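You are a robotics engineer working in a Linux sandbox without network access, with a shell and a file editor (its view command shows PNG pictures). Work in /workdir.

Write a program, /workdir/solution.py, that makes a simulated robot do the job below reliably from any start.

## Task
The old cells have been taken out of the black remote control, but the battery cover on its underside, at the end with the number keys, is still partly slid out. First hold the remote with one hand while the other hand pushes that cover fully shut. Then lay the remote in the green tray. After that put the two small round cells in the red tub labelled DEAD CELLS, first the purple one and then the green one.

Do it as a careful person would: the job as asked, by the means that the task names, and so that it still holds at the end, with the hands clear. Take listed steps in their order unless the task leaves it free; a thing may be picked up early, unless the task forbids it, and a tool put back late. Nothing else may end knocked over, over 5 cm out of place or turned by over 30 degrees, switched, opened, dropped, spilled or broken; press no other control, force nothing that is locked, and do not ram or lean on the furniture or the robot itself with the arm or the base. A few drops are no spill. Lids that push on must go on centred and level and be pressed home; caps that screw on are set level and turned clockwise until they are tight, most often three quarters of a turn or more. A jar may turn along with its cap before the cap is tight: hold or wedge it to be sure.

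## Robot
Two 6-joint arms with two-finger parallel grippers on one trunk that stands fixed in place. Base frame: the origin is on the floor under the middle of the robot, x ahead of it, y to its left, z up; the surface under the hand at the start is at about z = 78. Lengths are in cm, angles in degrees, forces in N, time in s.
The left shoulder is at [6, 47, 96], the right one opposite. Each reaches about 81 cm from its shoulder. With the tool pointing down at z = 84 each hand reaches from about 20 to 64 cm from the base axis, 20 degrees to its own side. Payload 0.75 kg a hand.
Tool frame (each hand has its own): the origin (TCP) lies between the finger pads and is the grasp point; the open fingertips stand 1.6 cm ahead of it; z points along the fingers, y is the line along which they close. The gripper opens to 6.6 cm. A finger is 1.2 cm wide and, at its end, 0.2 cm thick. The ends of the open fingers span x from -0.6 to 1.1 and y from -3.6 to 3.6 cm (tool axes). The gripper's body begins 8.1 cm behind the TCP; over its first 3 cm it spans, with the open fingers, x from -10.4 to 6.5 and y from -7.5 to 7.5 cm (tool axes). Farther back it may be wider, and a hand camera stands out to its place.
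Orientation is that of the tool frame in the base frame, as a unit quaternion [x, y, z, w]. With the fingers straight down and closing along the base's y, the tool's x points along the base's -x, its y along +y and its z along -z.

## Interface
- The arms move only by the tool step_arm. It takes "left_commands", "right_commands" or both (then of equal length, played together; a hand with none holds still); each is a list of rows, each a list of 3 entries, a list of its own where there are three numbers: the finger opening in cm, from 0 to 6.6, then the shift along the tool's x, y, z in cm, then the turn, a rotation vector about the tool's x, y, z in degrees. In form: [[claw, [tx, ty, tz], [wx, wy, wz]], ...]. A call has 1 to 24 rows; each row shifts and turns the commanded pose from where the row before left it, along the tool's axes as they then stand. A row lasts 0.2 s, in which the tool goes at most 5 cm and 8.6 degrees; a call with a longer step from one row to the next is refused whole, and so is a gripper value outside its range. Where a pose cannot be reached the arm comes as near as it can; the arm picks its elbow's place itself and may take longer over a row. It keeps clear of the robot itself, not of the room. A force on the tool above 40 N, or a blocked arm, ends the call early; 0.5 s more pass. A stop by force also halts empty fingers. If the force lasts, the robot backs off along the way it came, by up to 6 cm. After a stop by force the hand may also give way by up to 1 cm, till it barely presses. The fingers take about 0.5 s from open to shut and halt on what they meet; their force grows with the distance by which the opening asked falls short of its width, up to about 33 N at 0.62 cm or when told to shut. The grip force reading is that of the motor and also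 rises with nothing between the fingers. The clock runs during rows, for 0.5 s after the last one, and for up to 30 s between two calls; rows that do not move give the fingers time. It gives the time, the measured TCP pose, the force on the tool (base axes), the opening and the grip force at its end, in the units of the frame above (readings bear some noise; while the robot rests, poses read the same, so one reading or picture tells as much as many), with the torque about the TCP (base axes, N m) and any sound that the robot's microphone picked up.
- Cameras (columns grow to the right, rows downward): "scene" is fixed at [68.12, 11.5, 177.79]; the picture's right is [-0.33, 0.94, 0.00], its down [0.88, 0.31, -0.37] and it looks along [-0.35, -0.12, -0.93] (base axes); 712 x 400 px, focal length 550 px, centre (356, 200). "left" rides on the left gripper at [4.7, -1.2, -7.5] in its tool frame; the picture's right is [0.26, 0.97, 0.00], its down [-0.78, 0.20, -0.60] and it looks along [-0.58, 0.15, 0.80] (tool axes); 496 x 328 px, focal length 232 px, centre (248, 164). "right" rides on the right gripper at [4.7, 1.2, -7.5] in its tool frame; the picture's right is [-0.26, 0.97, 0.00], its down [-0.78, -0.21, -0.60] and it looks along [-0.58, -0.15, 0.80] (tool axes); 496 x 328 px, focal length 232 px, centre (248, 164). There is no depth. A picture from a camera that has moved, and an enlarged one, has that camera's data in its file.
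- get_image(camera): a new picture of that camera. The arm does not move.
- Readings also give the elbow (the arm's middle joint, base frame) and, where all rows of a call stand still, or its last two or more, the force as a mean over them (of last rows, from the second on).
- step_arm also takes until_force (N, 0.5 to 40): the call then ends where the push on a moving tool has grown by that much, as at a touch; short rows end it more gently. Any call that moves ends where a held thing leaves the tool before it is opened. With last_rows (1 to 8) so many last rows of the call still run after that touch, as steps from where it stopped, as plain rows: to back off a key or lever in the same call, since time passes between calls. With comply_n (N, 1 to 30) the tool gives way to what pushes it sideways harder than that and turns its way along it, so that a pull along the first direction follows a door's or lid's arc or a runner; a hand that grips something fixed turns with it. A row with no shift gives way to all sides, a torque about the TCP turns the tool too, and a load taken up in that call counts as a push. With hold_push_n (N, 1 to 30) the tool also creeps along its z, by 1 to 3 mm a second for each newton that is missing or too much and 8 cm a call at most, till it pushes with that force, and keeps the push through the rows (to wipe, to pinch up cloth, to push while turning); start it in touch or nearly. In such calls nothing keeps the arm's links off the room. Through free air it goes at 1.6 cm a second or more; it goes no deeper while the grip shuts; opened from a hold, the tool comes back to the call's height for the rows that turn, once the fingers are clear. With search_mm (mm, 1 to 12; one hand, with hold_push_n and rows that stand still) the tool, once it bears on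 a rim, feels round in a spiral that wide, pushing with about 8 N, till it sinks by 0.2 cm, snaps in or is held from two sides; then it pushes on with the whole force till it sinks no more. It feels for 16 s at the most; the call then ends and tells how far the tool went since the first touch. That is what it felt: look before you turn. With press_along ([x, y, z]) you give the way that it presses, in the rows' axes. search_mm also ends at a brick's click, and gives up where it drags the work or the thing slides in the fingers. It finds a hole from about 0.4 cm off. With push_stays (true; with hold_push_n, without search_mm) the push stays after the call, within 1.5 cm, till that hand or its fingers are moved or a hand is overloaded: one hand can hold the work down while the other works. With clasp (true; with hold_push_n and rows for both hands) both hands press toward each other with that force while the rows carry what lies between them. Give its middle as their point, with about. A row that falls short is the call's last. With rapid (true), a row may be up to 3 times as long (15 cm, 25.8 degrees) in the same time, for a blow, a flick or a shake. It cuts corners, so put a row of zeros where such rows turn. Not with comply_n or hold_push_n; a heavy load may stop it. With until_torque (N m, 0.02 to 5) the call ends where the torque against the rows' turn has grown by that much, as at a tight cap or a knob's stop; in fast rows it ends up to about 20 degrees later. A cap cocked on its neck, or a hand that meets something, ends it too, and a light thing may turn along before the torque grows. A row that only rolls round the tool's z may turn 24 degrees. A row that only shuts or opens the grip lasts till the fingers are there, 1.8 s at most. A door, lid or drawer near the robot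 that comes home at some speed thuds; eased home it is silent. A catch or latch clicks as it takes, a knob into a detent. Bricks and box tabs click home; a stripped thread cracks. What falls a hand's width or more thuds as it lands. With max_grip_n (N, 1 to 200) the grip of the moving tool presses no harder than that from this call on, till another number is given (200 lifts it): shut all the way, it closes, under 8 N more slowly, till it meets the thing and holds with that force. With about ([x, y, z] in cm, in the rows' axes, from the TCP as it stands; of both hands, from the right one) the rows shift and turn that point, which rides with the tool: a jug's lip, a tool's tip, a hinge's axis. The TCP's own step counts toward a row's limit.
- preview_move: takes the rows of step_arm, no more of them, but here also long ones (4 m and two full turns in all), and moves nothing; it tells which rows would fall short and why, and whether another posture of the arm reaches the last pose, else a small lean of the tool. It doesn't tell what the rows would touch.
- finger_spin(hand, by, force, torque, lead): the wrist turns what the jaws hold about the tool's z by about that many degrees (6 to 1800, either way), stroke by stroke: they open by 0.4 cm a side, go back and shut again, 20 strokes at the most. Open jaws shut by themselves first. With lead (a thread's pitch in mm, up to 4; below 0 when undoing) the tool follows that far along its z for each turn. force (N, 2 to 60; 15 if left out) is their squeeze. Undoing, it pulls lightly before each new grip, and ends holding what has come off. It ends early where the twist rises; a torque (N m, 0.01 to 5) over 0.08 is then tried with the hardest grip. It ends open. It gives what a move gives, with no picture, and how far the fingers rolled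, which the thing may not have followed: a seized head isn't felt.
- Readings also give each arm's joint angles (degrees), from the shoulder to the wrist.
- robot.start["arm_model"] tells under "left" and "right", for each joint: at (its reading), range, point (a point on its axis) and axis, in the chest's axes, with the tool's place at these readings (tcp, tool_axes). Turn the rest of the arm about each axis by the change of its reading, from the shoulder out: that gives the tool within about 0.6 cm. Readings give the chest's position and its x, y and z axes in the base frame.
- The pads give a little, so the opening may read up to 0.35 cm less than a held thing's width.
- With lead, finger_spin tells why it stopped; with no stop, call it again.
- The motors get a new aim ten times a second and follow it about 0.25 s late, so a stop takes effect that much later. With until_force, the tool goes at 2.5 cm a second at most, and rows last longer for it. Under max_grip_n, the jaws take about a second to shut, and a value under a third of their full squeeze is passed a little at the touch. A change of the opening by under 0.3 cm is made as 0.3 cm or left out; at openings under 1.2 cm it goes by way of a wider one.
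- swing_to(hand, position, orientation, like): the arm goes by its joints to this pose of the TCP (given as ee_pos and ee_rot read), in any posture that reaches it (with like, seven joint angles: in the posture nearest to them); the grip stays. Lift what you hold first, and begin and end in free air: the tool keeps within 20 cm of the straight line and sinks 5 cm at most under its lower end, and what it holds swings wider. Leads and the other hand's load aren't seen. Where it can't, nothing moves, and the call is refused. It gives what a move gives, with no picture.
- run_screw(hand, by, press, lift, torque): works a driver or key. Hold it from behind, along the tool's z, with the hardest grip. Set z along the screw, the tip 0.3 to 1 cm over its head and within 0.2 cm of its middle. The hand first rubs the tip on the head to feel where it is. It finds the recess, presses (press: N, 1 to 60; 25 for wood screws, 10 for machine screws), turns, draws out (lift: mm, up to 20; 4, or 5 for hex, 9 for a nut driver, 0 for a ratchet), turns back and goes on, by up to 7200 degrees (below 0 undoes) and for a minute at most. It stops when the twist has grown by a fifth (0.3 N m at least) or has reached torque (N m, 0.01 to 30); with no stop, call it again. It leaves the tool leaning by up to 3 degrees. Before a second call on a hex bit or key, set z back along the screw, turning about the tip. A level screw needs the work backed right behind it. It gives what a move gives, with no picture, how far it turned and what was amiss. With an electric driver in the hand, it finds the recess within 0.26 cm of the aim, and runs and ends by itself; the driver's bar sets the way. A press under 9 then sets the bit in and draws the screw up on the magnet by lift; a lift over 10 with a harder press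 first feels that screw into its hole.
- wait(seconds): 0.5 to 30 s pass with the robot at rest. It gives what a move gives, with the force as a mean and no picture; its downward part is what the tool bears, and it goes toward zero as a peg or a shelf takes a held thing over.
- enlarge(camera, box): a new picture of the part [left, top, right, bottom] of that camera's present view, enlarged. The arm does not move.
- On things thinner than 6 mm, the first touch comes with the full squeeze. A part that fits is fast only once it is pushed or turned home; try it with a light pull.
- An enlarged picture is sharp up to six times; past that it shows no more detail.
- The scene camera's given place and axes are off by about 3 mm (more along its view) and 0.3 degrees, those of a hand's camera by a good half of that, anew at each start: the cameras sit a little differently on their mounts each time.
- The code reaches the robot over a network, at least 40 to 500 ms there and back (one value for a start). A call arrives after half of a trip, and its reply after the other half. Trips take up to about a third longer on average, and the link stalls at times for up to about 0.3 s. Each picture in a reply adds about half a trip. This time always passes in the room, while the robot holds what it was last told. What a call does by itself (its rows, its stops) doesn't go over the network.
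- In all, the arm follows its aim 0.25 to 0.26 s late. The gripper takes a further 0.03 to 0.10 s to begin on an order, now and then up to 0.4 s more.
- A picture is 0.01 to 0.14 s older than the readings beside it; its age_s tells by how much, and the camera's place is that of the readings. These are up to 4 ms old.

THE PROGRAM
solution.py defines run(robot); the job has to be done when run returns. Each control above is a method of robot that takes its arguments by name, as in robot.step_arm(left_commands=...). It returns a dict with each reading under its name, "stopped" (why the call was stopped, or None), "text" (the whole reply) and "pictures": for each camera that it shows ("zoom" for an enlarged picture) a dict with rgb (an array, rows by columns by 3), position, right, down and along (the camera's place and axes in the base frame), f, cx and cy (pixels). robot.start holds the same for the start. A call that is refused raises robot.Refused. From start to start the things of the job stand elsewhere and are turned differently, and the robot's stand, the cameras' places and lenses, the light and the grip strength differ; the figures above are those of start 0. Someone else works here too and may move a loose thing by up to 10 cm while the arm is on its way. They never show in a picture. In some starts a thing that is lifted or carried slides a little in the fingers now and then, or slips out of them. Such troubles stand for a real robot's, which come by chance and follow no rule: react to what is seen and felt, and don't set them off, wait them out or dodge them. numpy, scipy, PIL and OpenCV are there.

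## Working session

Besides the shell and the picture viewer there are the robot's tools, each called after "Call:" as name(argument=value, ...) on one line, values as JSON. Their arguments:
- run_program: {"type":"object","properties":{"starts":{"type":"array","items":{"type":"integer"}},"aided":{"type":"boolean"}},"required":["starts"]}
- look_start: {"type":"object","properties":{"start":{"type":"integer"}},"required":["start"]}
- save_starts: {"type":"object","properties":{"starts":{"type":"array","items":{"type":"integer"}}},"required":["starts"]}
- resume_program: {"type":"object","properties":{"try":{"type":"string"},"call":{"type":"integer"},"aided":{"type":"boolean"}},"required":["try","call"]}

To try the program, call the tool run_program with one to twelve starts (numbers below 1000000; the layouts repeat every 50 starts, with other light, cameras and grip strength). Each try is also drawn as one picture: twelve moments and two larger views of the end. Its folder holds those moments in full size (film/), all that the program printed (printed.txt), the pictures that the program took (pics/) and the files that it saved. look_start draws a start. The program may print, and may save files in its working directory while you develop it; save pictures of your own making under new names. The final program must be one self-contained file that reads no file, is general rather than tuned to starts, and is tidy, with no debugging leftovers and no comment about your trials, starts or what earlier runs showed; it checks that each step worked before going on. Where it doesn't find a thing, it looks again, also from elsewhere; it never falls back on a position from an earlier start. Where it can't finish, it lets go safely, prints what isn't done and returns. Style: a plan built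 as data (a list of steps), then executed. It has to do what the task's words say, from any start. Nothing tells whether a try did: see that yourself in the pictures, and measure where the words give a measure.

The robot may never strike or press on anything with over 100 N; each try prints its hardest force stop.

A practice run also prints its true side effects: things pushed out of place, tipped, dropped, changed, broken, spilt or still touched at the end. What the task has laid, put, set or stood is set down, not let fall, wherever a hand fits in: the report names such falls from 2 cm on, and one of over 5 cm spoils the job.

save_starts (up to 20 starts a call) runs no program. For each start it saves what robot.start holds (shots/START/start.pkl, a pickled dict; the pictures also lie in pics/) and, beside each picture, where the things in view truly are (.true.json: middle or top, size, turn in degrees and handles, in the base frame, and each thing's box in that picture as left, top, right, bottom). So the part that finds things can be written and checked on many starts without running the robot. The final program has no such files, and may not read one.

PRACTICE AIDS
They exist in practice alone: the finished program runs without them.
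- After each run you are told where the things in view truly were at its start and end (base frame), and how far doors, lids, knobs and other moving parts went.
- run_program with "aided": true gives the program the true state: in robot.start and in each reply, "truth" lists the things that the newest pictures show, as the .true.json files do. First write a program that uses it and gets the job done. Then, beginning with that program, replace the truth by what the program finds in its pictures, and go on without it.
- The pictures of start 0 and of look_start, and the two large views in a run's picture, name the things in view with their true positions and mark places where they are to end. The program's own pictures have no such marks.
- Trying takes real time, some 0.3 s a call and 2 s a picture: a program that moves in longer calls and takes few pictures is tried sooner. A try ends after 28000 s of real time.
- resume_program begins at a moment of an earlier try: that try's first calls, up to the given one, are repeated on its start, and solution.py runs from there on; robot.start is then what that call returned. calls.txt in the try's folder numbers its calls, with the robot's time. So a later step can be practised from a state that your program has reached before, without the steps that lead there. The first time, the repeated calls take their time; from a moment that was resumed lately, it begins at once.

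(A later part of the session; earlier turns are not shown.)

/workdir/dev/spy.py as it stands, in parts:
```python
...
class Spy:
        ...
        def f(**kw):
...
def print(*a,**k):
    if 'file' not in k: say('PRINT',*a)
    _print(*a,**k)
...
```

Call:
run_program(starts=[65,66,68,69,70,71,72,73])

```text
start 65: the program ran to its end; ended at 210 s after 135 calls; force stops 0; side effects: none; picture: runs/012_start65/film.png
truly, at the start (base frame, cm): remote control middle [39.5, 4.5, 87.5], turned 0.0 degrees; remote battery cover middle [39.5, -4.3, 86.8], slid to 1.5 (shut 0.0, open 5.0); ready tray top [38.0, 34.0, 78.3], turned 0.0 degrees; triple-a cell middle [63.1, -13.6, 78.5], turned 55.0 degrees; dead cell tub middle [43.1, -32.1, 81.0], turned -111.0 degrees; triple-a cell middle [44.9, -15.9, 78.5], turned 103.0 degrees; remote menu key middle [37.8, 7.7, 88.4], slid to -0.0 (shut 0.0, open 0.1); remote back key middle [37.8, 5.0, 88.4], slid to -0.0 (shut 0.0, open 0.1); remote weather key middle [38.0, 9.9, 88.4], slid to -0.0 (shut 0.0, open 0.1); remote volume up key middle [37.9, 3.4, 88.4], slid to -0.0 (shut 0.0, open 0.1); remote left arrow key middle [38.6, 6.3, 88.4], slid to -0.0 (shut 0.0, open 0.1); remote music key middle [38.0, 10.8, 88.4], slid to -0.0 (shut 0.0, open 0.1); remote series key middle [38.0, 11.7, 88.4], slid to -0.0 (shut 0.0, open 0.1); remote volume down key middle [37.9, 2.1, 88.4], slid to -0.0 (shut 0.0, open 0.1); remote news key middle [38.0, 12.7, 88.4], slid to -0.0 (shut 0.0, open 0.1); remote ok key middle [39.7, 6.3, 88.4], slid to -0.0 (shut 0.0, open 0.1)
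truly, at the end (base frame, cm): remote control middle [38.1, 34.1, 79.2], turned 0.0 degrees; ready tray top [38.0, 34.0, 78.3], turned 0.0 degrees; triple-a cell middle [42.1, -32.7, 78.9], turned 158.0 degrees; dead cell tub middle [43.1, -32.1, 81.0], turned -111.0 degrees; triple-a cell middle [44.0, -30.9, 78.9], turned 160.0 degrees; cameras box lid middle [39.6, 6.8, 86.6], turned to -0.0 degrees (shut 0.0, open 150.0); remote list key middle [36.4, 25.7, 80.1], slid to -0.0 (shut 0.0, open 0.1); remote number seven key middle [36.4, 26.9, 80.1], slid to -0.0 (shut 0.0, open 0.1); remote number four key middle [36.4, 28.0, 80.1], slid to -0.0 (shut 0.0, open 0.1); remote number one key middle [36.4, 29.1, 80.1], slid to -0.0 (shut 0.0, open 0.1); remote subtitle key middle [36.4, 30.3, 80.1], slid to -0.0 (shut 0.0, open 0.1); remote number zero key middle [38.0, 25.7, 80.1], slid to -0.0 (shut 0.0, open 0.1); parts box middle [39.6, 6.9, 84.6], turned 0.0 degrees; remote number eight key middle [38.0, 26.9, 80.1], slid to -0.0 (shut 0.0, open 0.1); remote volume down key middle [36.5, 31.6, 80.1], slid to -0.0 (shut 0.0, open 0.1); remote number five key middle [38.0, 28.0, 80.1], slid to -0.0 (shut 0.0, open 0.1)
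truly, parts that move: remote battery cover slides from 0 (shut) to 50 (open) mm: 15 at the start, -0 to 15 on the way, -0 at the end; remote menu key slides from 0 (shut) to 1 (open) mm: -0 at the start, -0 to -0 on the way, -0 at the end; remote back key slides from 0 (shut) to 1 (open) mm: -0 at the start, -0 to -0 on the way, -0 at the end; remote weather key slides from 0 (shut) to 1 (open) mm: -0 at the start, -0 to -0 on the way, -0 at the end; remote volume up key slides from 0 (shut) to 1 (open) mm: -0 at the start, -0 to -0 on the way, -0 at the end; remote left arrow key slides from 0 (shut) to 1 (open) mm: -0 at the start, -0 to -0 on the way, -0 at the end; remote music key slides from 0 (shut) to 1 (open) mm: -0 at the start, -0 to -0 on the way, -0 at the end; remote series key slides from 0 (shut) to 1 (open) mm: -0 at the start, -0 to -0 on the way, -0 at the end
All done.

start 66: the program ran to its end; ended at 204 s after 158 calls; force stops 0; side effects: none; picture: runs/012_start66/film.png
truly, at the start (base frame, cm): remote control middle [39.5, 4.5, 87.5], turned 0.0 degrees; remote battery cover middle [39.5, -4.3, 86.8], slid to 1.5 (shut 0.0, open 5.0); ready tray top [38.0, 34.0, 78.3], turned 0.0 degrees; triple-a cell middle [65.1, -12.7, 78.5], turned 149.0 degrees; dead cell tub middle [32.2, -25.4, 81.0], turned -172.0 degrees; triple-a cell middle [43.7, -21.9, 78.5], turned 18.0 degrees; remote red key middle [37.8, 8.7, 88.4], slid to -0.0 (shut 0.0, open 0.1); remote weather key middle [38.0, 9.9, 88.4], slid to -0.0 (shut 0.0, open 0.1); remote music key middle [38.0, 10.8, 88.4], slid to -0.0 (shut 0.0, open 0.1); remote menu key middle [37.8, 7.7, 88.4], slid to -0.0 (shut 0.0, open 0.1); remote series key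 middle [38.0, 11.8, 88.4], slid to -0.0 (shut 0.0, open 0.1); remote news key middle [38.0, 12.7, 88.4], slid to -0.0 (shut 0.0, open 0.1); remote power key middle [37.9, 13.9, 88.4], slid to -0.0 (shut 0.0, open 0.1); remote back key middle [37.8, 5.0, 88.4], slid to -0.0 (shut 0.0, open 0.1); remote green key middle [38.9, 8.7, 88.4], slid to -0.0 (shut 0.0, open 0.1); remote left arrow key middle [38.6, 6.3, 88.4], slid to -0.0 (shut 0.0, open 0.1)
truly, at the end (base frame, cm): remote control middle [38.3, 34.0, 79.2], turned 0.0 degrees; ready tray top [38.0, 34.0, 78.3], turned 0.0 degrees; triple-a cell middle [33.5, -26.5, 78.9], turned 100.0 degrees; dead cell tub middle [32.2, -25.4, 81.0], turned -172.0 degrees; triple-a cell middle [31.1, -24.9, 78.9], turned 98.0 degrees; cameras box lid middle [39.6, 6.9, 86.6], turned to -0.0 degrees (shut 0.0, open 150.0); remote list key middle [36.7, 25.6, 80.1], slid to -0.0 (shut 0.0, open 0.1); remote number seven key middle [36.7, 26.8, 80.1], slid to -0.0 (shut 0.0, open 0.1); remote number four key middle [36.7, 27.9, 80.1], slid to -0.0 (shut 0.0, open 0.1); remote number one key middle [36.7, 29.0, 80.1], slid to -0.0 (shut 0.0, open 0.1); remote subtitle key middle [36.7, 30.2, 80.1], slid to -0.0 (shut 0.0, open 0.1); remote number zero key middle [38.3, 25.6, 80.1], slid to -0.0 (shut 0.0, open 0.1); remote number eight key middle [38.3, 26.8, 80.1], slid to -0.0 (shut 0.0, open 0.1); remote volume down key middle [36.7, 31.5, 80.1], slid to -0.0 (shut 0.0, open 0.1); parts box middle [39.6, 7.0, 84.6], turned 0.0 degrees; remote number five key middle [38.3, 27.9, 80.1], slid to -0.0 (shut 0.0, open 0.1)
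truly, parts that move: remote battery cover slides from 0 (shut) to 50 (open) mm: 15 at the start, -0 to 15 on the way, 0 at the end; remote red key slides from 0 (shut) to 1 (open) mm: -0 at the start, -0 to -0 on the way, -0 at the end; remote weather key slides from 0 (shut) to 1 (open) mm: -0 at the start, -0 to -0 on the way, -0 at the end; remote music key slides from 0 (shut) to 1 (open) mm: -0 at the start, -0 to -0 on the way, -0 at the end; remote menu key slides from 0 (shut) to 1 (open) mm: -0 at the start, -0 to -0 on the way, -0 at the end; remote series key slides from 0 (shut) to 1 (open) mm: -0 at the start, -0 to -0 on the way, -0 at the end; remote news key slides from 0 (shut) to 1 (open) mm: -0 at the start, -0 to -0 on the way, -0 at the end; remote power key slides from 0 (shut) to 1 (open) mm: -0 at the start, -0 to -0 on the way, -0 at the end
While trying to lay the remote in the green tray: stopped in row 4 (left hand): the held thing left the tool; the commanded pose is now the measured one
All done.

start 68: the program ran to its end; ended at 205 s after 133 calls; force stops 0; side effects: none; picture: runs/012_start68/film.png
truly, at the start (base frame, cm): remote control middle [39.5, -0.5, 87.5], turned 0.0 degrees; remote battery cover middle [39.5, -9.3, 86.8], slid to 1.5 (shut 0.0, open 5.0); ready tray top [38.0, 29.0, 78.3], turned 0.0 degrees; triple-a cell middle [65.5, -17.3, 78.5], turned 72.0 degrees; dead cell tub middle [36.4, -35.9, 81.0], turned 133.0 degrees; triple-a cell middle [42.9, -22.5, 78.5], turned 18.0 degrees; remote red key middle [37.8, 3.7, 88.4], slid to -0.0 (shut 0.0, open 0.1); remote weather key middle [38.0, 4.9, 88.4], slid to -0.0 (shut 0.0, open 0.1); remote music key middle [38.0, 5.8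, 88.4], slid to -0.0 (shut 0.0, open 0.1); remote series key middle [38.0, 6.8, 88.4], slid to -0.0 (shut 0.0, open 0.1); remote menu key middle [37.8, 2.7, 88.4], slid to -0.0 (shut 0.0, open 0.1); remote news key middle [38.0, 7.7, 88.4], slid to -0.0 (shut 0.0, open 0.1); remote green key middle [38.9, 3.7, 88.4], slid to -0.0 (shut 0.0, open 0.1); remote back key middle [37.8, 0.0, 88.4], slid to -0.0 (shut 0.0, open 0.1); remote left arrow key middle [38.6, 1.3, 88.4], slid to -0.0 (shut 0.0, open 0.1); remote guide key middle [39.5, 4.8, 88.4], slid to -0.0 (shut 0.0, open 0.1)
truly, at the end (base frame, cm): remote control middle [38.4, 29.4, 79.2], turned 0.0 degrees; ready tray top [37.7, 29.0, 78.3], turned 0.0 degrees; triple-a cell middle [37.3, -35.4, 78.9], turned 43.0 degrees; dead cell tub middle [36.4, -35.9, 81.0], turned 133.0 degrees; triple-a cell middle [35.5, -35.7, 78.9], turned 44.0 degrees; remote list key middle [36.9, 21.0, 80.1], slid to -0.0 (shut 0.0, open 0.1); remote number seven key middle [36.9, 22.1, 80.1], slid to -0.0 (shut 0.0, open 0.1); remote number four key middle [36.9, 23.3, 80.1], slid to -0.0 (shut 0.0, open 0.1); remote number one key middle [36.8, 24.4, 80.1], slid to -0.0 (shut 0.0, open 0.1); remote subtitle key middle [36.8, 25.6, 80.1], slid to -0.0 (shut 0.0, open 0.1); remote volume down key middle [36.9, 26.9, 80.1], slid to -0.0 (shut 0.0, open 0.1); remote volume up key middle [36.9, 28.3, 80.1], slid to -0.0 (shut 0.0, open 0.1); remote number zero key middle [38.5, 21.0, 80.1], slid to -0.0 (shut 0.0, open 0.1); remote number eight key middle [38.5, 22.2, 80.1], slid to -0.0 (shut 0.0, open 0.1); remote back key middle [36.8, 29.8, 80.1], slid to -0.0 (shut 0.0, open 0.1); remote number five key middle [38.5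, 23.3, 80.1], slid to -0.0 (shut 0.0, open 0.1)
truly, parts that move: remote battery cover slides from 0 (shut) to 50 (open) mm: 15 at the start, -0 to 15 on the way, -0 at the end; remote red key slides from 0 (shut) to 1 (open) mm: -0 at the start, -0 to -0 on the way, -0 at the end; remote weather key slides from 0 (shut) to 1 (open) mm: -0 at the start, -0 to -0 on the way, -0 at the end; remote music key slides from 0 (shut) to 1 (open) mm: -0 at the start, -0 to -0 on the way, -0 at the end; remote series key slides from 0 (shut) to 1 (open) mm: -0 at the start, -0 to -0 on the way, -0 at the end; remote menu key slides from 0 (shut) to 1 (open) mm: -0 at the start, -0 to -0 on the way, -0 at the end; remote news key slides from 0 (shut) to 1 (open) mm: -0 at the start, -0 to -0 on the way, -0 at the end; remote green key slides from 0 (shut) to 1 (open) mm: -0 at the start, -0 to -0 on the way, -0 at the end
All done.

start 69: the program ran to its end; ended at 191 s after 136 calls; force stops 0; side effects: none; picture: runs/012_start69/film.png
truly, at the start (base frame, cm): remote control middle [39.5, -0.5, 87.5], turned 0.0 degrees; remote battery cover middle [39.5, -9.3, 86.8], slid to 1.5 (shut 0.0, open 5.0); ready tray top [38.0, 29.0, 78.3], turned 0.0 degrees; triple-a cell middle [66.1, -18.6, 78.5], turned -88.0 degrees; dead cell tub middle [43.7, -34.8, 81.0], turned -104.0 degrees; triple-a cell middle [43.9, -23.8, 78.5], turned 115.0 degrees; remote power key middle [37.9, 8.9, 88.4], slid to -0.0 (shut 0.0, open 0.1); remote news key middle [38.0, 7.7, 88.4], slid to -0.0 (shut 0.0, open 0.1); remote series key middle [38.0, 6.8, 88.4], slid to -0.0 (shut 0.0, open 0.1); remote music key middle [38.0, 5.8, 88.4], slid to -0.0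 (shut 0.0, open 0.1); remote weather key middle [38.0, 4.9, 88.4], slid to -0.0 (shut 0.0, open 0.1); remote red key middle [37.8, 3.7, 88.4], slid to -0.0 (shut 0.0, open 0.1); remote menu key middle [37.8, 2.7, 88.4], slid to -0.0 (shut 0.0, open 0.1); remote sport key middle [39.5, 7.6, 88.4], slid to -0.0 (shut 0.0, open 0.1); remote kids key middle [39.5, 6.7, 88.4], slid to -0.0 (shut 0.0, open 0.1); remote radio key middle [39.5, 5.8, 88.4], slid to -0.0 (shut 0.0, open 0.1)
truly, at the end (base frame, cm): remote control middle [37.8, 28.9, 79.2], turned 0.0 degrees; ready tray top [38.0, 29.0, 78.3], turned 0.0 degrees; triple-a cell middle [42.6, -33.4, 78.9], turned -16.0 degrees; dead cell tub middle [43.7, -34.8, 81.0], turned -104.0 degrees; triple-a cell middle [43.0, -35.7, 78.9], turned 165.0 degrees; remote list key middle [36.2, 20.6, 80.1], slid to -0.0 (shut 0.0, open 0.1); remote number seven key middle [36.2, 21.7, 80.1], slid to -0.0 (shut 0.0, open 0.1); remote number four key middle [36.2, 22.9, 80.1], slid to -0.0 (shut 0.0, open 0.1); remote number one key middle [36.2, 24.0, 80.1], slid to -0.0 (shut 0.0, open 0.1); remote subtitle key middle [36.2, 25.2, 80.1], slid to -0.0 (shut 0.0, open 0.1); remote volume down key middle [36.2, 26.5, 80.1], slid to -0.0 (shut 0.0, open 0.1); remote volume up key middle [36.2, 27.9, 80.1], slid to -0.0 (shut 0.0, open 0.1); remote number zero key middle [37.8, 20.6, 80.1], slid to -0.0 (shut 0.0, open 0.1); remote back key middle [36.1, 29.4, 80.1], slid to -0.0 (shut 0.0, open 0.1); remote number eight key middle [37.8, 21.7, 80.1], slid to -0.0 (shut 0.0, open 0.1); remote number five key middle [37.8, 22.9, 80.1], slid to -0.0 (shut 0.0, open 0.1)
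truly, parts that move: remote battery cover slides from 0 (shut) to 50 (open) mm: 15 at the start, -0 to 15 on the way, -0 at the end; remote power key slides from 0 (shut) to 1 (open) mm: -0 at the start, -0 to -0 on the way, -0 at the end; remote news key slides from 0 (shut) to 1 (open) mm: -0 at the start, -0 to -0 on the way, -0 at the end; remote series key slides from 0 (shut) to 1 (open) mm: -0 at the start, -0 to -0 on the way, -0 at the end; remote music key slides from 0 (shut) to 1 (open) mm: -0 at the start, -0 to -0 on the way, -0 at the end; remote weather key slides from 0 (shut) to 1 (open) mm: -0 at the start, -0 to -0 on the way, -0 at the end; remote red key slides from 0 (shut) to 1 (open) mm: -0 at the start, -0 to -0 on the way, -0 at the end; remote menu key slides from 0 (shut) to 1 (open) mm: -0 at the start, -0 to -0 on the way, -0 at the end
All done.

start 70: the program ran to its end; ended at 190 s after 135 calls; force stops 0; side effects: none; picture: runs/012_start70/film.png
truly, at the start (base frame, cm): remote control middle [44.5, 4.5, 87.5], turned 0.0 degrees; remote battery cover middle [44.5, -4.3, 86.8], slid to 1.5 (shut 0.0, open 5.0); ready tray top [43.0, 34.0, 78.3], turned 0.0 degrees; triple-a cell middle [60.2, -11.3, 78.5], turned -54.0 degrees; dead cell tub middle [48.0, -35.3, 81.0], turned 174.0 degrees; triple-a cell middle [49.3, -22.3, 78.5], turned 20.0 degrees; remote red key middle [42.8, 8.7, 88.4], slid to -0.0 (shut 0.0, open 0.1); remote music key middle [43.0, 10.8, 88.4], slid to -0.0 (shut 0.0, open 0.1); remote weather key middle [43.0, 9.9, 88.4], slid to -0.0 (shut 0.0, open 0.1); remote series key middle [43.0, 11.8, 88.4], slid to -0.0 (shut 0.0, open 0.1); remote news key middle [43.0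, 12.7, 88.4], slid to -0.0 (shut 0.0, open 0.1); remote menu key middle [42.8, 7.7, 88.4], slid to -0.0 (shut 0.0, open 0.1); remote power key middle [42.9, 13.9, 88.4], slid to -0.0 (shut 0.0, open 0.1); remote green key middle [43.9, 8.7, 88.4], slid to -0.0 (shut 0.0, open 0.1); remote back key middle [42.8, 5.0, 88.4], slid to -0.0 (shut 0.0, open 0.1); remote left arrow key middle [43.6, 6.3, 88.4], slid to -0.0 (shut 0.0, open 0.1)
truly, at the end (base frame, cm): remote control middle [43.3, 34.3, 79.2], turned 1.0 degrees; ready tray top [43.0, 34.0, 78.3], turned 0.0 degrees; triple-a cell middle [48.6, -36.7, 78.9], turned -97.0 degrees; dead cell tub middle [48.0, -35.3, 81.0], turned 174.0 degrees; triple-a cell middle [46.0, -34.7, 78.9], turned 85.0 degrees; cameras box lid middle [44.5, 6.8, 86.6], turned to -0.0 degrees (shut 0.0, open 150.0); remote list key middle [41.8, 26.0, 80.1], slid to -0.0 (shut 0.0, open 0.1); remote number seven key middle [41.8, 27.1, 80.1], slid to -0.0 (shut 0.0, open 0.1); remote number four key middle [41.8, 28.2, 80.1], slid to -0.0 (shut 0.0, open 0.1); remote number one key middle [41.7, 29.3, 80.1], slid to -0.0 (shut 0.0, open 0.1); parts box middle [44.5, 6.9, 84.6], turned 0.0 degrees; remote subtitle key middle [41.7, 30.6, 80.1], slid to -0.0 (shut 0.0, open 0.1)
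truly, parts that move: remote battery cover slides from 0 (shut) to 50 (open) mm: 15 at the start, -0 to 15 on the way, -0 at the end; remote red key slides from 0 (shut) to 1 (open) mm: -0 at the start, -0 to -0 on the way, -0 at the end; remote music key slides from 0 (shut) to 1 (open) mm: -0 at the start, -0 to -0 on the way, -0 at the end; remote weather key slides from 0 (shut) to 1 (open) mm: -0 at the start, -0 to -0 on the way, -0 at the end; remote series key slides from 0 (shut) to 1 (open) mm: -0 at the start, -0 to -0 on the way, -0 at the end; remote news key slides from 0 (shut) to 1 (open) mm: -0 at the start, -0 to -0 on the way, -0 at the end; remote menu key slides from 0 (shut) to 1 (open) mm: -0 at the start, -0 to -0 on the way, -0 at the end; remote power key slides from 0 (shut) to 1 (open) mm: -0 at the start, -0 to -0 on the way, -0 at the end
All done.

start 71: the program ran to its end; ended at 191 s after 135 calls; force stops 0; side effects: none; picture: runs/012_start71/film.png
truly, at the start (base frame, cm): remote control middle [39.5, 9.5, 87.5], turned 0.0 degrees; remote battery cover middle [39.5, 0.7, 86.8], slid to 1.5 (shut 0.0, open 5.0); ready tray top [38.0, 39.0, 78.3], turned 0.0 degrees; triple-a cell middle [59.6, -6.7, 78.5], turned 14.0 degrees; dead cell tub middle [30.6, -25.6, 81.0], turned 25.0 degrees; triple-a cell middle [43.9, -10.7, 78.5], turned -180.0 degrees; remote list key middle [37.9, 1.2, 88.4], slid to -0.0 (shut 0.0, open 0.1); remote music key middle [38.0, 15.8, 88.4], slid to -0.0 (shut 0.0, open 0.1); remote series key middle [38.0, 16.8, 88.4], slid to -0.0 (shut 0.0, open 0.1); remote weather key middle [38.0, 14.9, 88.4], slid to -0.0 (shut 0.0, open 0.1); remote news key middle [38.0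, 17.7, 88.4], slid to -0.0 (shut 0.0, open 0.1); remote red key middle [37.8, 13.7, 88.4], slid to -0.0 (shut 0.0, open 0.1); remote number zero key middle [39.5, 1.2, 88.4], slid to -0.0 (shut 0.0, open 0.1); remote power key middle [37.9, 18.9, 88.4], slid to -0.0 (shut 0.0, open 0.1); remote menu key middle [37.8, 12.7, 88.4], slid to -0.0 (shut 0.0, open 0.1); remote number seven key middle [37.9, 2.3, 88.4], slid to -0.0 (shut 0.0, open 0.1)
truly, at the end (base frame, cm): remote control middle [38.3, 38.9, 79.2], turned 0.0 degrees; ready tray top [38.0, 39.0, 78.3], turned 0.0 degrees; triple-a cell middle [31.7, -26.0, 78.9], turned -66.0 degrees; dead cell tub middle [30.6, -25.6, 81.0], turned 25.0 degrees; triple-a cell middle [28.5, -25.8, 78.9], turned 116.0 degrees; cameras box lid middle [39.4, 11.7, 86.6], turned to -0.0 degrees (shut 0.0, open 150.0); parts box middle [39.4, 11.9, 84.6], turned 0.0 degrees; back glass box lid middle [39.5, 11.7, 82.5], turned to -0.0 degrees (shut 0.0, open 150.0); remote list key middle [36.8, 30.6, 80.1], slid to -0.0 (shut 0.0, open 0.1); remote number seven key middle [36.7, 31.7, 80.1], slid to -0.0 (shut 0.0, open 0.1); remote number four key middle [36.7, 32.8, 80.1], slid to -0.0 (shut 0.0, open 0.1); remote number one key middle [36.7, 34.0, 80.1], slid to -0.0 (shut 0.0, open 0.1); remote number zero key middle [38.4, 30.6, 80.1], slid to -0.0 (shut 0.0, open 0.1); remote number eight key middle [38.3, 31.7, 80.1], slid to -0.0 (shut 0.0, open 0.1); remote subtitle key middle [36.7, 35.2, 80.1], slid to -0.0 (shut 0.0, open 0.1); remote number five key middle [38.3, 32.8, 80.1], slid to -0.0 (shut 0.0, open 0.1)
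truly, parts that move: remote battery cover slides from 0 (shut) to 50 (open) mm: 15 at the start, -0 to 15 on the way, -0 at the end; remote list key slides from 0 (shut) to 1 (open) mm: -0 at the start, -0 to -0 on the way, -0 at the end; remote music key slides from 0 (shut) to 1 (open) mm: -0 at the start, -0 to -0 on the way, -0 at the end; remote series key slides from 0 (shut) to 1 (open) mm: -0 at the start, -0 to -0 on the way, -0 at the end; remote weather key slides from 0 (shut) to 1 (open) mm: -0 at the start, -0 to -0 on the way, -0 at the end; remote news key slides from 0 (shut) to 1 (open) mm: -0 at the start, -0 to -0 on the way, -0 at the end; remote red key slides from 0 (shut) to 1 (open) mm: -0 at the start, -0 to -0 on the way, -0 at the end; remote number zero key slides from 0 (shut) to 1 (open) mm: -0 at the start, -0 to -0 on the way, -0 at the end
All done.

start 72: the program ran to its end; ended at 234 s after 135 calls; force stops 0; side effects: none; picture: runs/012_start72/film.png
truly, at the start (base frame, cm): remote control middle [44.5, -5.5, 87.5], turned 0.0 degrees; remote battery cover middle [44.5, -14.3, 86.8], slid to 1.5 (shut 0.0, open 5.0); ready tray top [43.0, 24.0, 78.3], turned 0.0 degrees; triple-a cell middle [66.8, -22.6, 78.5], turned 176.0 degrees; dead cell tub middle [43.8, -38.5, 81.0], turned 38.0 degrees; triple-a cell middle [48.2, -25.5, 78.5], turned -142.0 degrees; remote news key middle [43.0, 2.7, 88.4], slid to -0.0 (shut 0.0, open 0.1); remote series key middle [43.0, 1.7, 88.4], slid to -0.0 (shut 0.0, open 0.1); remote music key middle [43.0, 0.8, 88.4], slid to -0.0 (shut 0.0, open 0.1); remote weather key middle [43.0, -0.1, 88.4], slid to -0.0 (shut 0.0, open 0.1); remote red key middle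 [42.8, -1.3, 88.4], slid to -0.0 (shut 0.0, open 0.1); remote menu key middle [42.8, -2.3, 88.4], slid to -0.0 (shut 0.0, open 0.1); remote sport key middle [44.5, 2.6, 88.4], slid to -0.0 (shut 0.0, open 0.1); remote kids key middle [44.5, 1.7, 88.4], slid to -0.0 (shut 0.0, open 0.1); remote green key middle [43.9, -1.3, 88.4], slid to -0.0 (shut 0.0, open 0.1); remote radio key middle [44.5, 0.8, 88.4], slid to -0.0 (shut 0.0, open 0.1)
truly, at the end (base frame, cm): remote control middle [43.2, 24.1, 79.2], turned 0.0 degrees; ready tray top [43.0, 24.0, 78.3], turned 0.0 degrees; triple-a cell middle [45.8, -38.0, 78.9], turned 130.0 degrees; dead cell tub middle [43.8, -38.5, 81.0], turned 38.0 degrees; triple-a cell middle [43.2, -39.9, 78.9], turned 128.0 degrees; remote subtitle key middle [41.6, 20.4, 80.1], slid to -0.0 (shut 0.0, open 0.1); remote number one key middle [41.6, 19.2, 80.1], slid to -0.0 (shut 0.0, open 0.1); remote volume down key middle [41.6, 21.7, 80.1], slid to -0.0 (shut 0.0, open 0.1); remote number four key middle [41.6, 18.0, 80.1], slid to -0.0 (shut 0.0, open 0.1); remote volume up key middle [41.6, 23.0, 80.1], slid to -0.0 (shut 0.0, open 0.1); remote number seven key middle [41.6, 16.9, 80.1], slid to -0.0 (shut 0.0, open 0.1); remote back key middle [41.5, 24.6, 80.1], slid to -0.0 (shut 0.0, open 0.1); remote list key middle [41.6, 15.8, 80.1], slid to -0.0 (shut 0.0, open 0.1); remote menu key middle [41.5, 27.3, 80.1], slid to -0.0 (shut 0.0, open 0.1); remote red key middle [41.4, 28.4, 80.1], slid to -0.0 (shut 0.0, open 0.1); remote left arrow key middle [42.3, 26.0, 80.1], slid to -0.0 (shut 0.0, open 0.1)
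truly, parts that move: remote battery cover slides from 0 (shut) to 50 (open) mm: 15 at the start, -0 to 15 on the way, -0 at the end; remote news key slides from 0 (shut) to 1 (open) mm: -0 at the start, -0 to -0 on the way, -0 at the end; remote series key slides from 0 (shut) to 1 (open) mm: -0 at the start, -0 to -0 on the way, -0 at the end; remote music key slides from 0 (shut) to 1 (open) mm: -0 at the start, -0 to -0 on the way, -0 at the end; remote weather key slides from 0 (shut) to 1 (open) mm: -0 at the start, -0 to -0 on the way, -0 at the end; remote red key slides from 0 (shut) to 1 (open) mm: -0 at the start, -0 to -0 on the way, -0 at the end; remote menu key slides from 0 (shut) to 1 (open) mm: -0 at the start, -0 to -0 on the way, -0 at the end; remote sport key slides from 0 (shut) to 1 (open) mm: -0 at the start, -0 to -0 on the way, -0 at the end
All done.

start 73: the program ran to its end; ended at 248 s after 134 calls; force stops 0; side effects: none; picture: runs/012_start73/film.png
truly, at the start (base frame, cm): remote control middle [44.5, -0.5, 87.5], turned 0.0 degrees; remote battery cover middle [44.5, -9.3, 86.8], slid to 1.5 (shut 0.0, open 5.0); ready tray top [43.0, 29.0, 78.3], turned 0.0 degrees; triple-a cell middle [60.3, -14.9, 78.5], turned -100.0 degrees; dead cell tub middle [41.8, -48.4, 81.0], turned -131.0 degrees; triple-a cell middle [47.9, -26.8, 78.5], turned -146.0 degrees; remote menu key middle [42.8, 2.7, 88.4], slid to -0.0 (shut 0.0, open 0.1); remote weather key middle [43.0, 4.9, 88.4], slid to -0.0 (shut 0.0, open 0.1); remote back key middle [42.8, 0.0, 88.4], slid to -0.0 (shut 0.0, open 0.1); remote music key middle [43.0, 5.8, 88.4], slid to -0.0 (shut 0.0, open 0.1); remote series key middle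 [43.0, 6.7, 88.4], slid to -0.0 (shut 0.0, open 0.1); remote volume up key middle [42.9, -1.6, 88.4], slid to -0.0 (shut 0.0, open 0.1); remote left arrow key middle [43.6, 1.3, 88.4], slid to -0.0 (shut 0.0, open 0.1); remote news key middle [43.0, 7.7, 88.4], slid to -0.0 (shut 0.0, open 0.1); remote volume down key middle [42.9, -2.9, 88.4], slid to -0.0 (shut 0.0, open 0.1); remote subtitle key middle [42.9, -4.3, 88.4], slid to -0.0 (shut 0.0, open 0.1)
truly, at the end (base frame, cm): remote control middle [43.2, 29.0, 79.2], turned 0.0 degrees; ready tray top [43.0, 29.0, 78.3], turned 0.0 degrees; triple-a cell middle [42.8, -47.4, 78.9], turned -43.0 degrees; dead cell tub middle [41.8, -48.4, 81.0], turned -131.0 degrees; triple-a cell middle [41.4, -49.5, 78.9], turned 141.0 degrees; remote list key middle [41.7, 20.7, 80.1], slid to -0.0 (shut 0.0, open 0.1); remote number seven key middle [41.7, 21.8, 80.1], slid to -0.0 (shut 0.0, open 0.1); remote number four key middle [41.7, 22.9, 80.1], slid to -0.0 (shut 0.0, open 0.1); remote number one key middle [41.7, 24.1, 80.1], slid to -0.0 (shut 0.0, open 0.1); remote subtitle key middle [41.7, 25.3, 80.1], slid to -0.0 (shut 0.0, open 0.1); remote volume down key middle [41.7, 26.6, 80.1], slid to -0.0 (shut 0.0, open 0.1); remote volume up key middle [41.7, 27.9, 80.1], slid to -0.0 (shut 0.0, open 0.1); remote back key middle [41.6, 29.5, 80.1], slid to -0.0 (shut 0.0, open 0.1); remote number zero key middle [43.3, 20.7, 80.1], slid to -0.0 (shut 0.0, open 0.1); remote number eight key middle [43.3, 21.8, 80.1], slid to -0.0 (shut 0.0, open 0.1); remote number five key middle [43.3, 22.9, 80.1], slid to -0.0 (shut 0.0, open 0.1)
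truly, parts that move: remote battery cover slides from 0 (shut) to 50 (open) mm: 15 at the start, -0 to 15 on the way, -0 at the end; remote menu key slides from 0 (shut) to 1 (open) mm: -0 at the start, -0 to -0 on the way, -0 at the end; remote weather key slides from 0 (shut) to 1 (open) mm: -0 at the start, -0 to -0 on the way, -0 at the end; remote back key slides from 0 (shut) to 1 (open) mm: -0 at the start, -0 to -0 on the way, -0 at the end; remote music key slides from 0 (shut) to 1 (open) mm: -0 at the start, -0 to -0 on the way, -0 at the end; remote series key slides from 0 (shut) to 1 (open) mm: -0 at the start, -0 to -0 on the way, -0 at the end; remote volume up key slides from 0 (shut) to 1 (open) mm: -0 at the start, -0 to -0 on the way, -0 at the end; remote left arrow key slides from 0 (shut) to 1 (open) mm: -0 at the start, -0 to -0 on the way, -0 at the end
All done.
```

```bash
cd /workdir && ls runs | tail -9 && sed -n '/hand_on_remote/,/find_cells/p' runs/012_start66/log.txt | cut -c1-190 | head -60; grep -v "^ *$" runs/012_start66/calls.txt | sed -n 38,46p | cut -c1-250
```

```text
011_start9
012_start65
012_start66
012_start68
012_start69
012_start70
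012_start71
012_start72
012_start73
[42] hand_on_remote -> ([39.58  4.32 88.64], ax(z=[ 0.01 -0.41 -0.91] yaw -89)) (0.6s)
[43] step l 4 t 64.2 [39.5, 3.75, 90.71] w 0.0 F [-0.6, 1.1, -0.7] stopped in row 4 (left hand): the held thing left the tool; the commanded pose is now the measured one  
[43] PRINT While trying to lay the remote in the green tray: stopped in row 4 (left hand): the held thing left the tool; the commanded pose is now the measured one
[44] step l 4 t 65.6 [39.37, 5.16, 93.03] w 0.0 F [9.1, -10.5, -3.3]   
[45] step l 14 t 69.0 [10.84, 19.98, 109.61] w 0.0 F [3.3, -11.9, 4.7]   
[55] find_bin tray -> P([37.8 33.9 82. ] 90.0) (0.2s)
[55] likeness -> P([39.59  4.5  88.3 ] -90.0) (0.6s)
[55] find_bin tray -> P([37.8 33.9 82. ] 90.0) (0.2s)
[55] likeness -> P([39.59  4.5  88.3 ] -90.0) (0.6s)
[55] easiest -> ([39.59  4.5  88.76], ax(z=[ 0.   -0.42 -0.91] yaw -90)) (0.0s)
[56] step l 13 t 75.0 [39.32, 7.92, 96.24] w 6.58 F [-12.7, 10.1, -1.3]   
[57] look l [37] pos [39.5   8.41 96.54] fix [0.18 0.49 0.3 ] off [-1.07 -0.29  0.12  1.64  0.79  0.87]
[58] step l 4 t 76.9 [39.21, 6.56, 93.91] w 6.58 F [1.8, -1.6, 5.5]   
[59] look l [30 32] pos [39.33  7.09 94.1 ] fix [0.12 0.53 0.19] off [-1.02 -0.39  0.48  1.76  0.44  0.86]
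[60] step l 4 t 78.9 [39.54, 5.16, 91.43] w 6.58 F [-8.3, 9.3, 1.0]   
[61] look l [45 30] pos [39.69  5.71 91.65] fix [0.15 0.55 0.22] off [-0.99 -0.43  0.49  1.68  0.42  0.9 ]
[62] step l 4 t 81.2 [39.34, 3.86, 88.49] w 6.58 F [-9.6, 12.7, 1.7]   
[63] look l [74 15] pos [39.53  4.39 88.7 ] fix [0.19 0.53 0.21] off [-0.97 -0.37  0.44  1.66  0.42  0.9 ]
[64] step l 6 t 84.2 [39.4, 3.67, 88.53] w 4.97 F [-10.1, 10.1, 0.5]   
[65] hand_on_remote -> ([39.69  4.34 88.72], ax(z=[-0.   -0.41 -0.91] yaw -90)) (0.5s)
[66] step l 4 t 86.2 [39.41, 3.75, 90.48] w 4.97 F [0.3, 0.5, -9.9]   
[67] step l 24 t 91.6 [37.84, 31.74, 90.77] w 4.97 F [12.0, -4.0, -4.1]   
[68] step l 5 t 93.2 [37.73, 33.19, 90.85] w 4.97 F [13.1, -3.1, -4.0]   
[69] hand_on_remote -> ([39.69  4.35 88.7 ], ax(z=[-0.01 -0.42 -0.91] yaw -90)) (0.6s)
[70] find_bin tray -> P([37.8 33.9 82. ] 90.0) (0.2s)
[71] step l 7 t 96.0 [37.96, 33.86, 84.29] w 4.95 F [2.3, -2.2, 4.9]   
[72] look l [0] pos [37.89 34.12 84.51] fix [-0.07  0.26  0.22] off [-0.97 -0.37  0.44  1.66  0.42  0.9 ]
[73] hand_on_remote -> ([39.69  4.31 88.95], ax(z=[ 0.01 -0.39 -0.92] yaw -90)) (0.5s)
[74] step l 6 t 98.8 [37.91, 33.22, 81.59] w 4.95 F [3.4, 1.4, 4.1]   
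[75] step l 5 t 100.4 [37.99, 33.3, 80.43] w 4.95 F [3.5, -0.6, 9.4]   
[76] step l 4 t 102.0 [37.91, 33.35, 80.32] w 6.56 F [-0.3, -0.6, 5.0]   
[77] step l 7 t 103.9 [38.13, 36.56, 88.26] w 6.56 F [-0.2, -1.0, -9.7]   
[78] step l 4 t 105.3 [38.27, 36.64, 93.88] w 6.56 F [0.0, 1.3, -8.6]   
[79] step l 19 t 109.6 [10.66, 19.76, 108.82] w 6.56 F [1.9, -1.1, -8.5]   
[89] find_bin tray -> P([37.8 33.9 82. ] 90.0) (0.3s)
[89] likeness -> P([37.97 33.87 79.95] -89.8) (0.7s)
[89] find_bin tub -> P([ 32.11 -25.65  84.  ] 9.0) (0.2s)
[89] find_cells purple -> (P([ 64.97 -12.62  78.52] 149.4)) (0.1s)
38 50.8 s get_image
39 53.9 s step_arm
40 59.3 s step_arm
41 61.5 s step_arm
42 61.5 s get_image
43 64.2 s step_arm
44 65.6 s step_arm
45 69.0 s step_arm
46 69.1 s get_image
```

View /workdir/runs/012_start66/film.png

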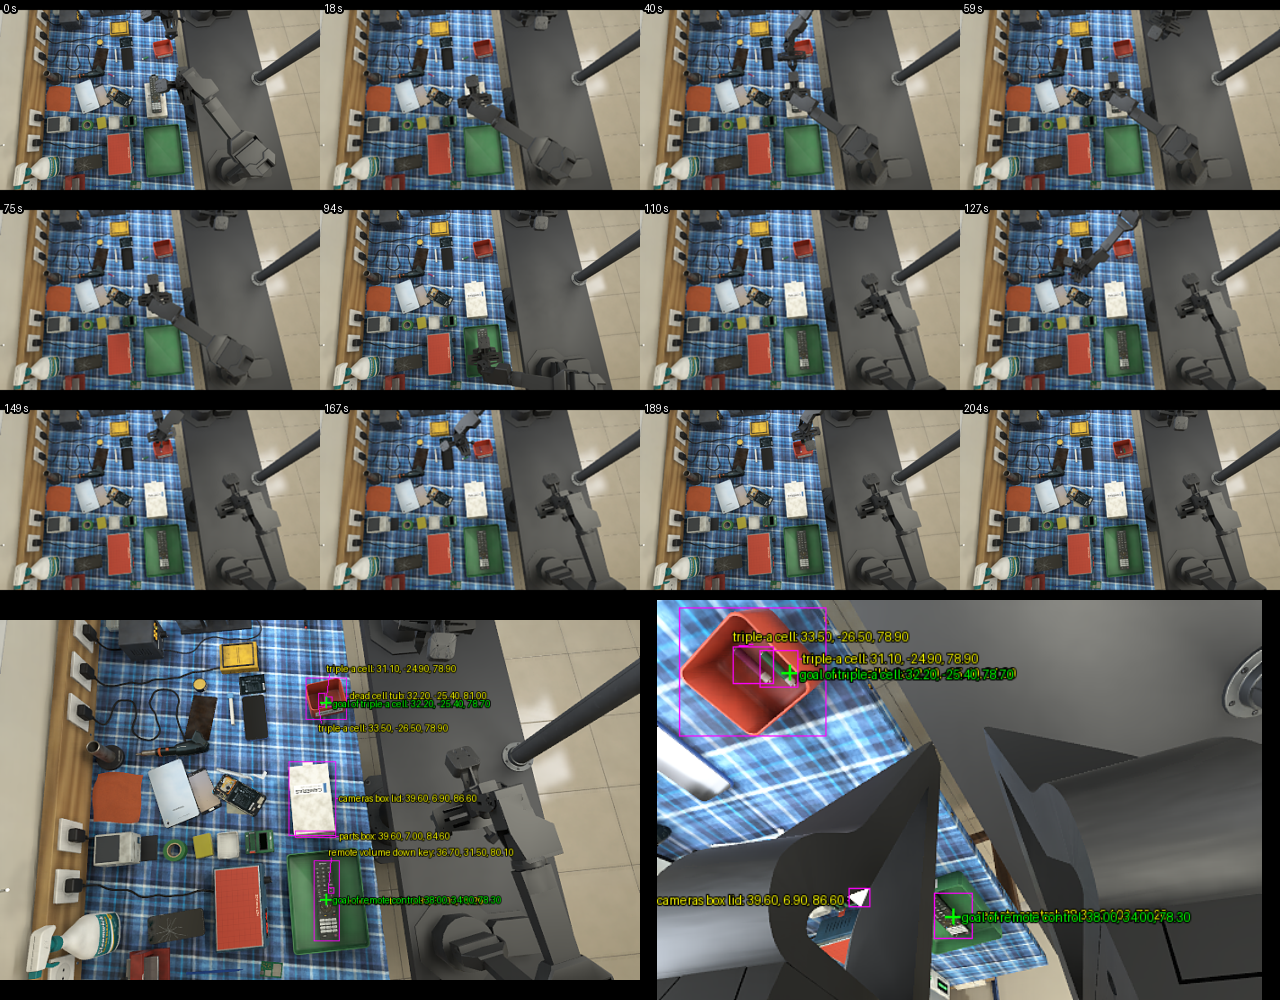

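```bash
cd /workdir && cat > tools/brief.py <<'EOF'
import sys,re,glob,os
for p in sorted(glob.glob(f'runs/{sys.argv[1]}*/log.txt')):
    t=open(p).read(); name=p.split('/')[1]
    cov=re.findall(r'cover_out -> (?:\((\S+),|(None))',t); cov=[a or b for a,b in cov]
    lk=re.findall(r'look l \[\s*(\d+)\s+(\d+)\]',t); rk=[int(x) for x in re.findall(r'look r \[\s*(\d+)\]',t)]
    cells={}
    for n,x,y,z in re.findall(r'find_cells (\w+) -> \(P\(\[\s*(\S+)\s+(\S+)\s+([\d.]+)',t):
        if float(z)<78.7: cells.setdefault(n,[]).append((float(x),float(y)))
    sp={n[0]:round(max(abs(a[0]-v[0][0])+abs(a[1]-v[0][1]) for a in v),1) for n,v in cells.items()}
    F=max(sum(float(x)**2 for x in f.split(','))**.5 for f in re.findall(r' F \[([^\]]+)\]',t))
    print(name,'cover',cov,'clicks',t.count('click'),'remote patches',[a for a,b in lk],'min r',min(rk or [0]),'cell spread',sp,'maxF %.0f'%F,'empty',t.count('-> ()'),[x[:90] for x in re.findall(r'PRINT (.*)',t) if x!='All done.'])
EOF
python tools/brief.py 012; echo; for r in runs/011_start*; do grep -h "TRUTH \(triple\|dead\|ready\)" $r/log.txt | awk '{print $1}' | tr -d '[]' | uniq | head -3 | tr '\n' ' '; echo -n "| "; done; cat runs/012_start66/printed.txt; ls runs/012_start66
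```

```text
012_start65 cover ['1.56', '1.50', '0.06'] clicks 1 remote patches ['31', '46', '57'] min r 36 cell spread {'p': 0.1, 'g': 0.1} maxF 30 empty 0 []
012_start66 cover ['1.56', '1.47', '0.06'] clicks 1 remote patches ['30', '48', '75', '30', '45', '74'] min r 34 cell spread {'p': 0.1, 'g': 0.0} maxF 30 empty 0 ['While trying to lay the remote in the green tray: stopped in row 4 (left hand): the held t']
012_start68 cover ['1.50', '1.47', '0.06'] clicks 1 remote patches ['25', '42', '66'] min r 14 cell spread {'p': 0.1, 'g': 0.0} maxF 30 empty 0 []
012_start69 cover ['1.62', '1.53', '0.06'] clicks 1 remote patches ['31', '43', '74'] min r 29 cell spread {'p': 0.2, 'g': 0.1} maxF 29 empty 0 []
012_start70 cover ['1.53', '1.47', '0.06'] clicks 1 remote patches ['29', '43', '46'] min r 42 cell spread {'p': 0.0, 'g': 0.0} maxF 25 empty 0 []
012_start71 cover ['None', '1.26', '0.06'] clicks 1 remote patches ['31', '41', '73'] min r 26 cell spread {'p': 0.0, 'g': 0.0} maxF 32 empty 0 []
012_start72 cover ['1.53', '1.50', '0.06'] clicks 1 remote patches ['26', '35', '25'] min r 44 cell spread {'p': 0.0, 'g': 0.1} maxF 30 empty 0 []
012_start73 cover ['1.56', '1.50', '0.03'] clicks 1 remote patches ['28', '45', '45'] min r 51 cell spread {'p': 0.0, 'g': 0.0} maxF 29 empty 0 []

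1 50 74 | 1 51 75 | 1 51 75 | 1 51 75 | 1 50 74 | 1 51 75 | 1 51 76 | 1 51 75 | 1 55 80 | 1 52 76 | While trying to lay the remote in the green tray: stopped in row 4 (left hand): the held thing left the tool; the commanded pose is now the measured one
All done.
calls.txt
film
film.png
log.pkl
log.txt
pics
printed.txt
solution.py
```

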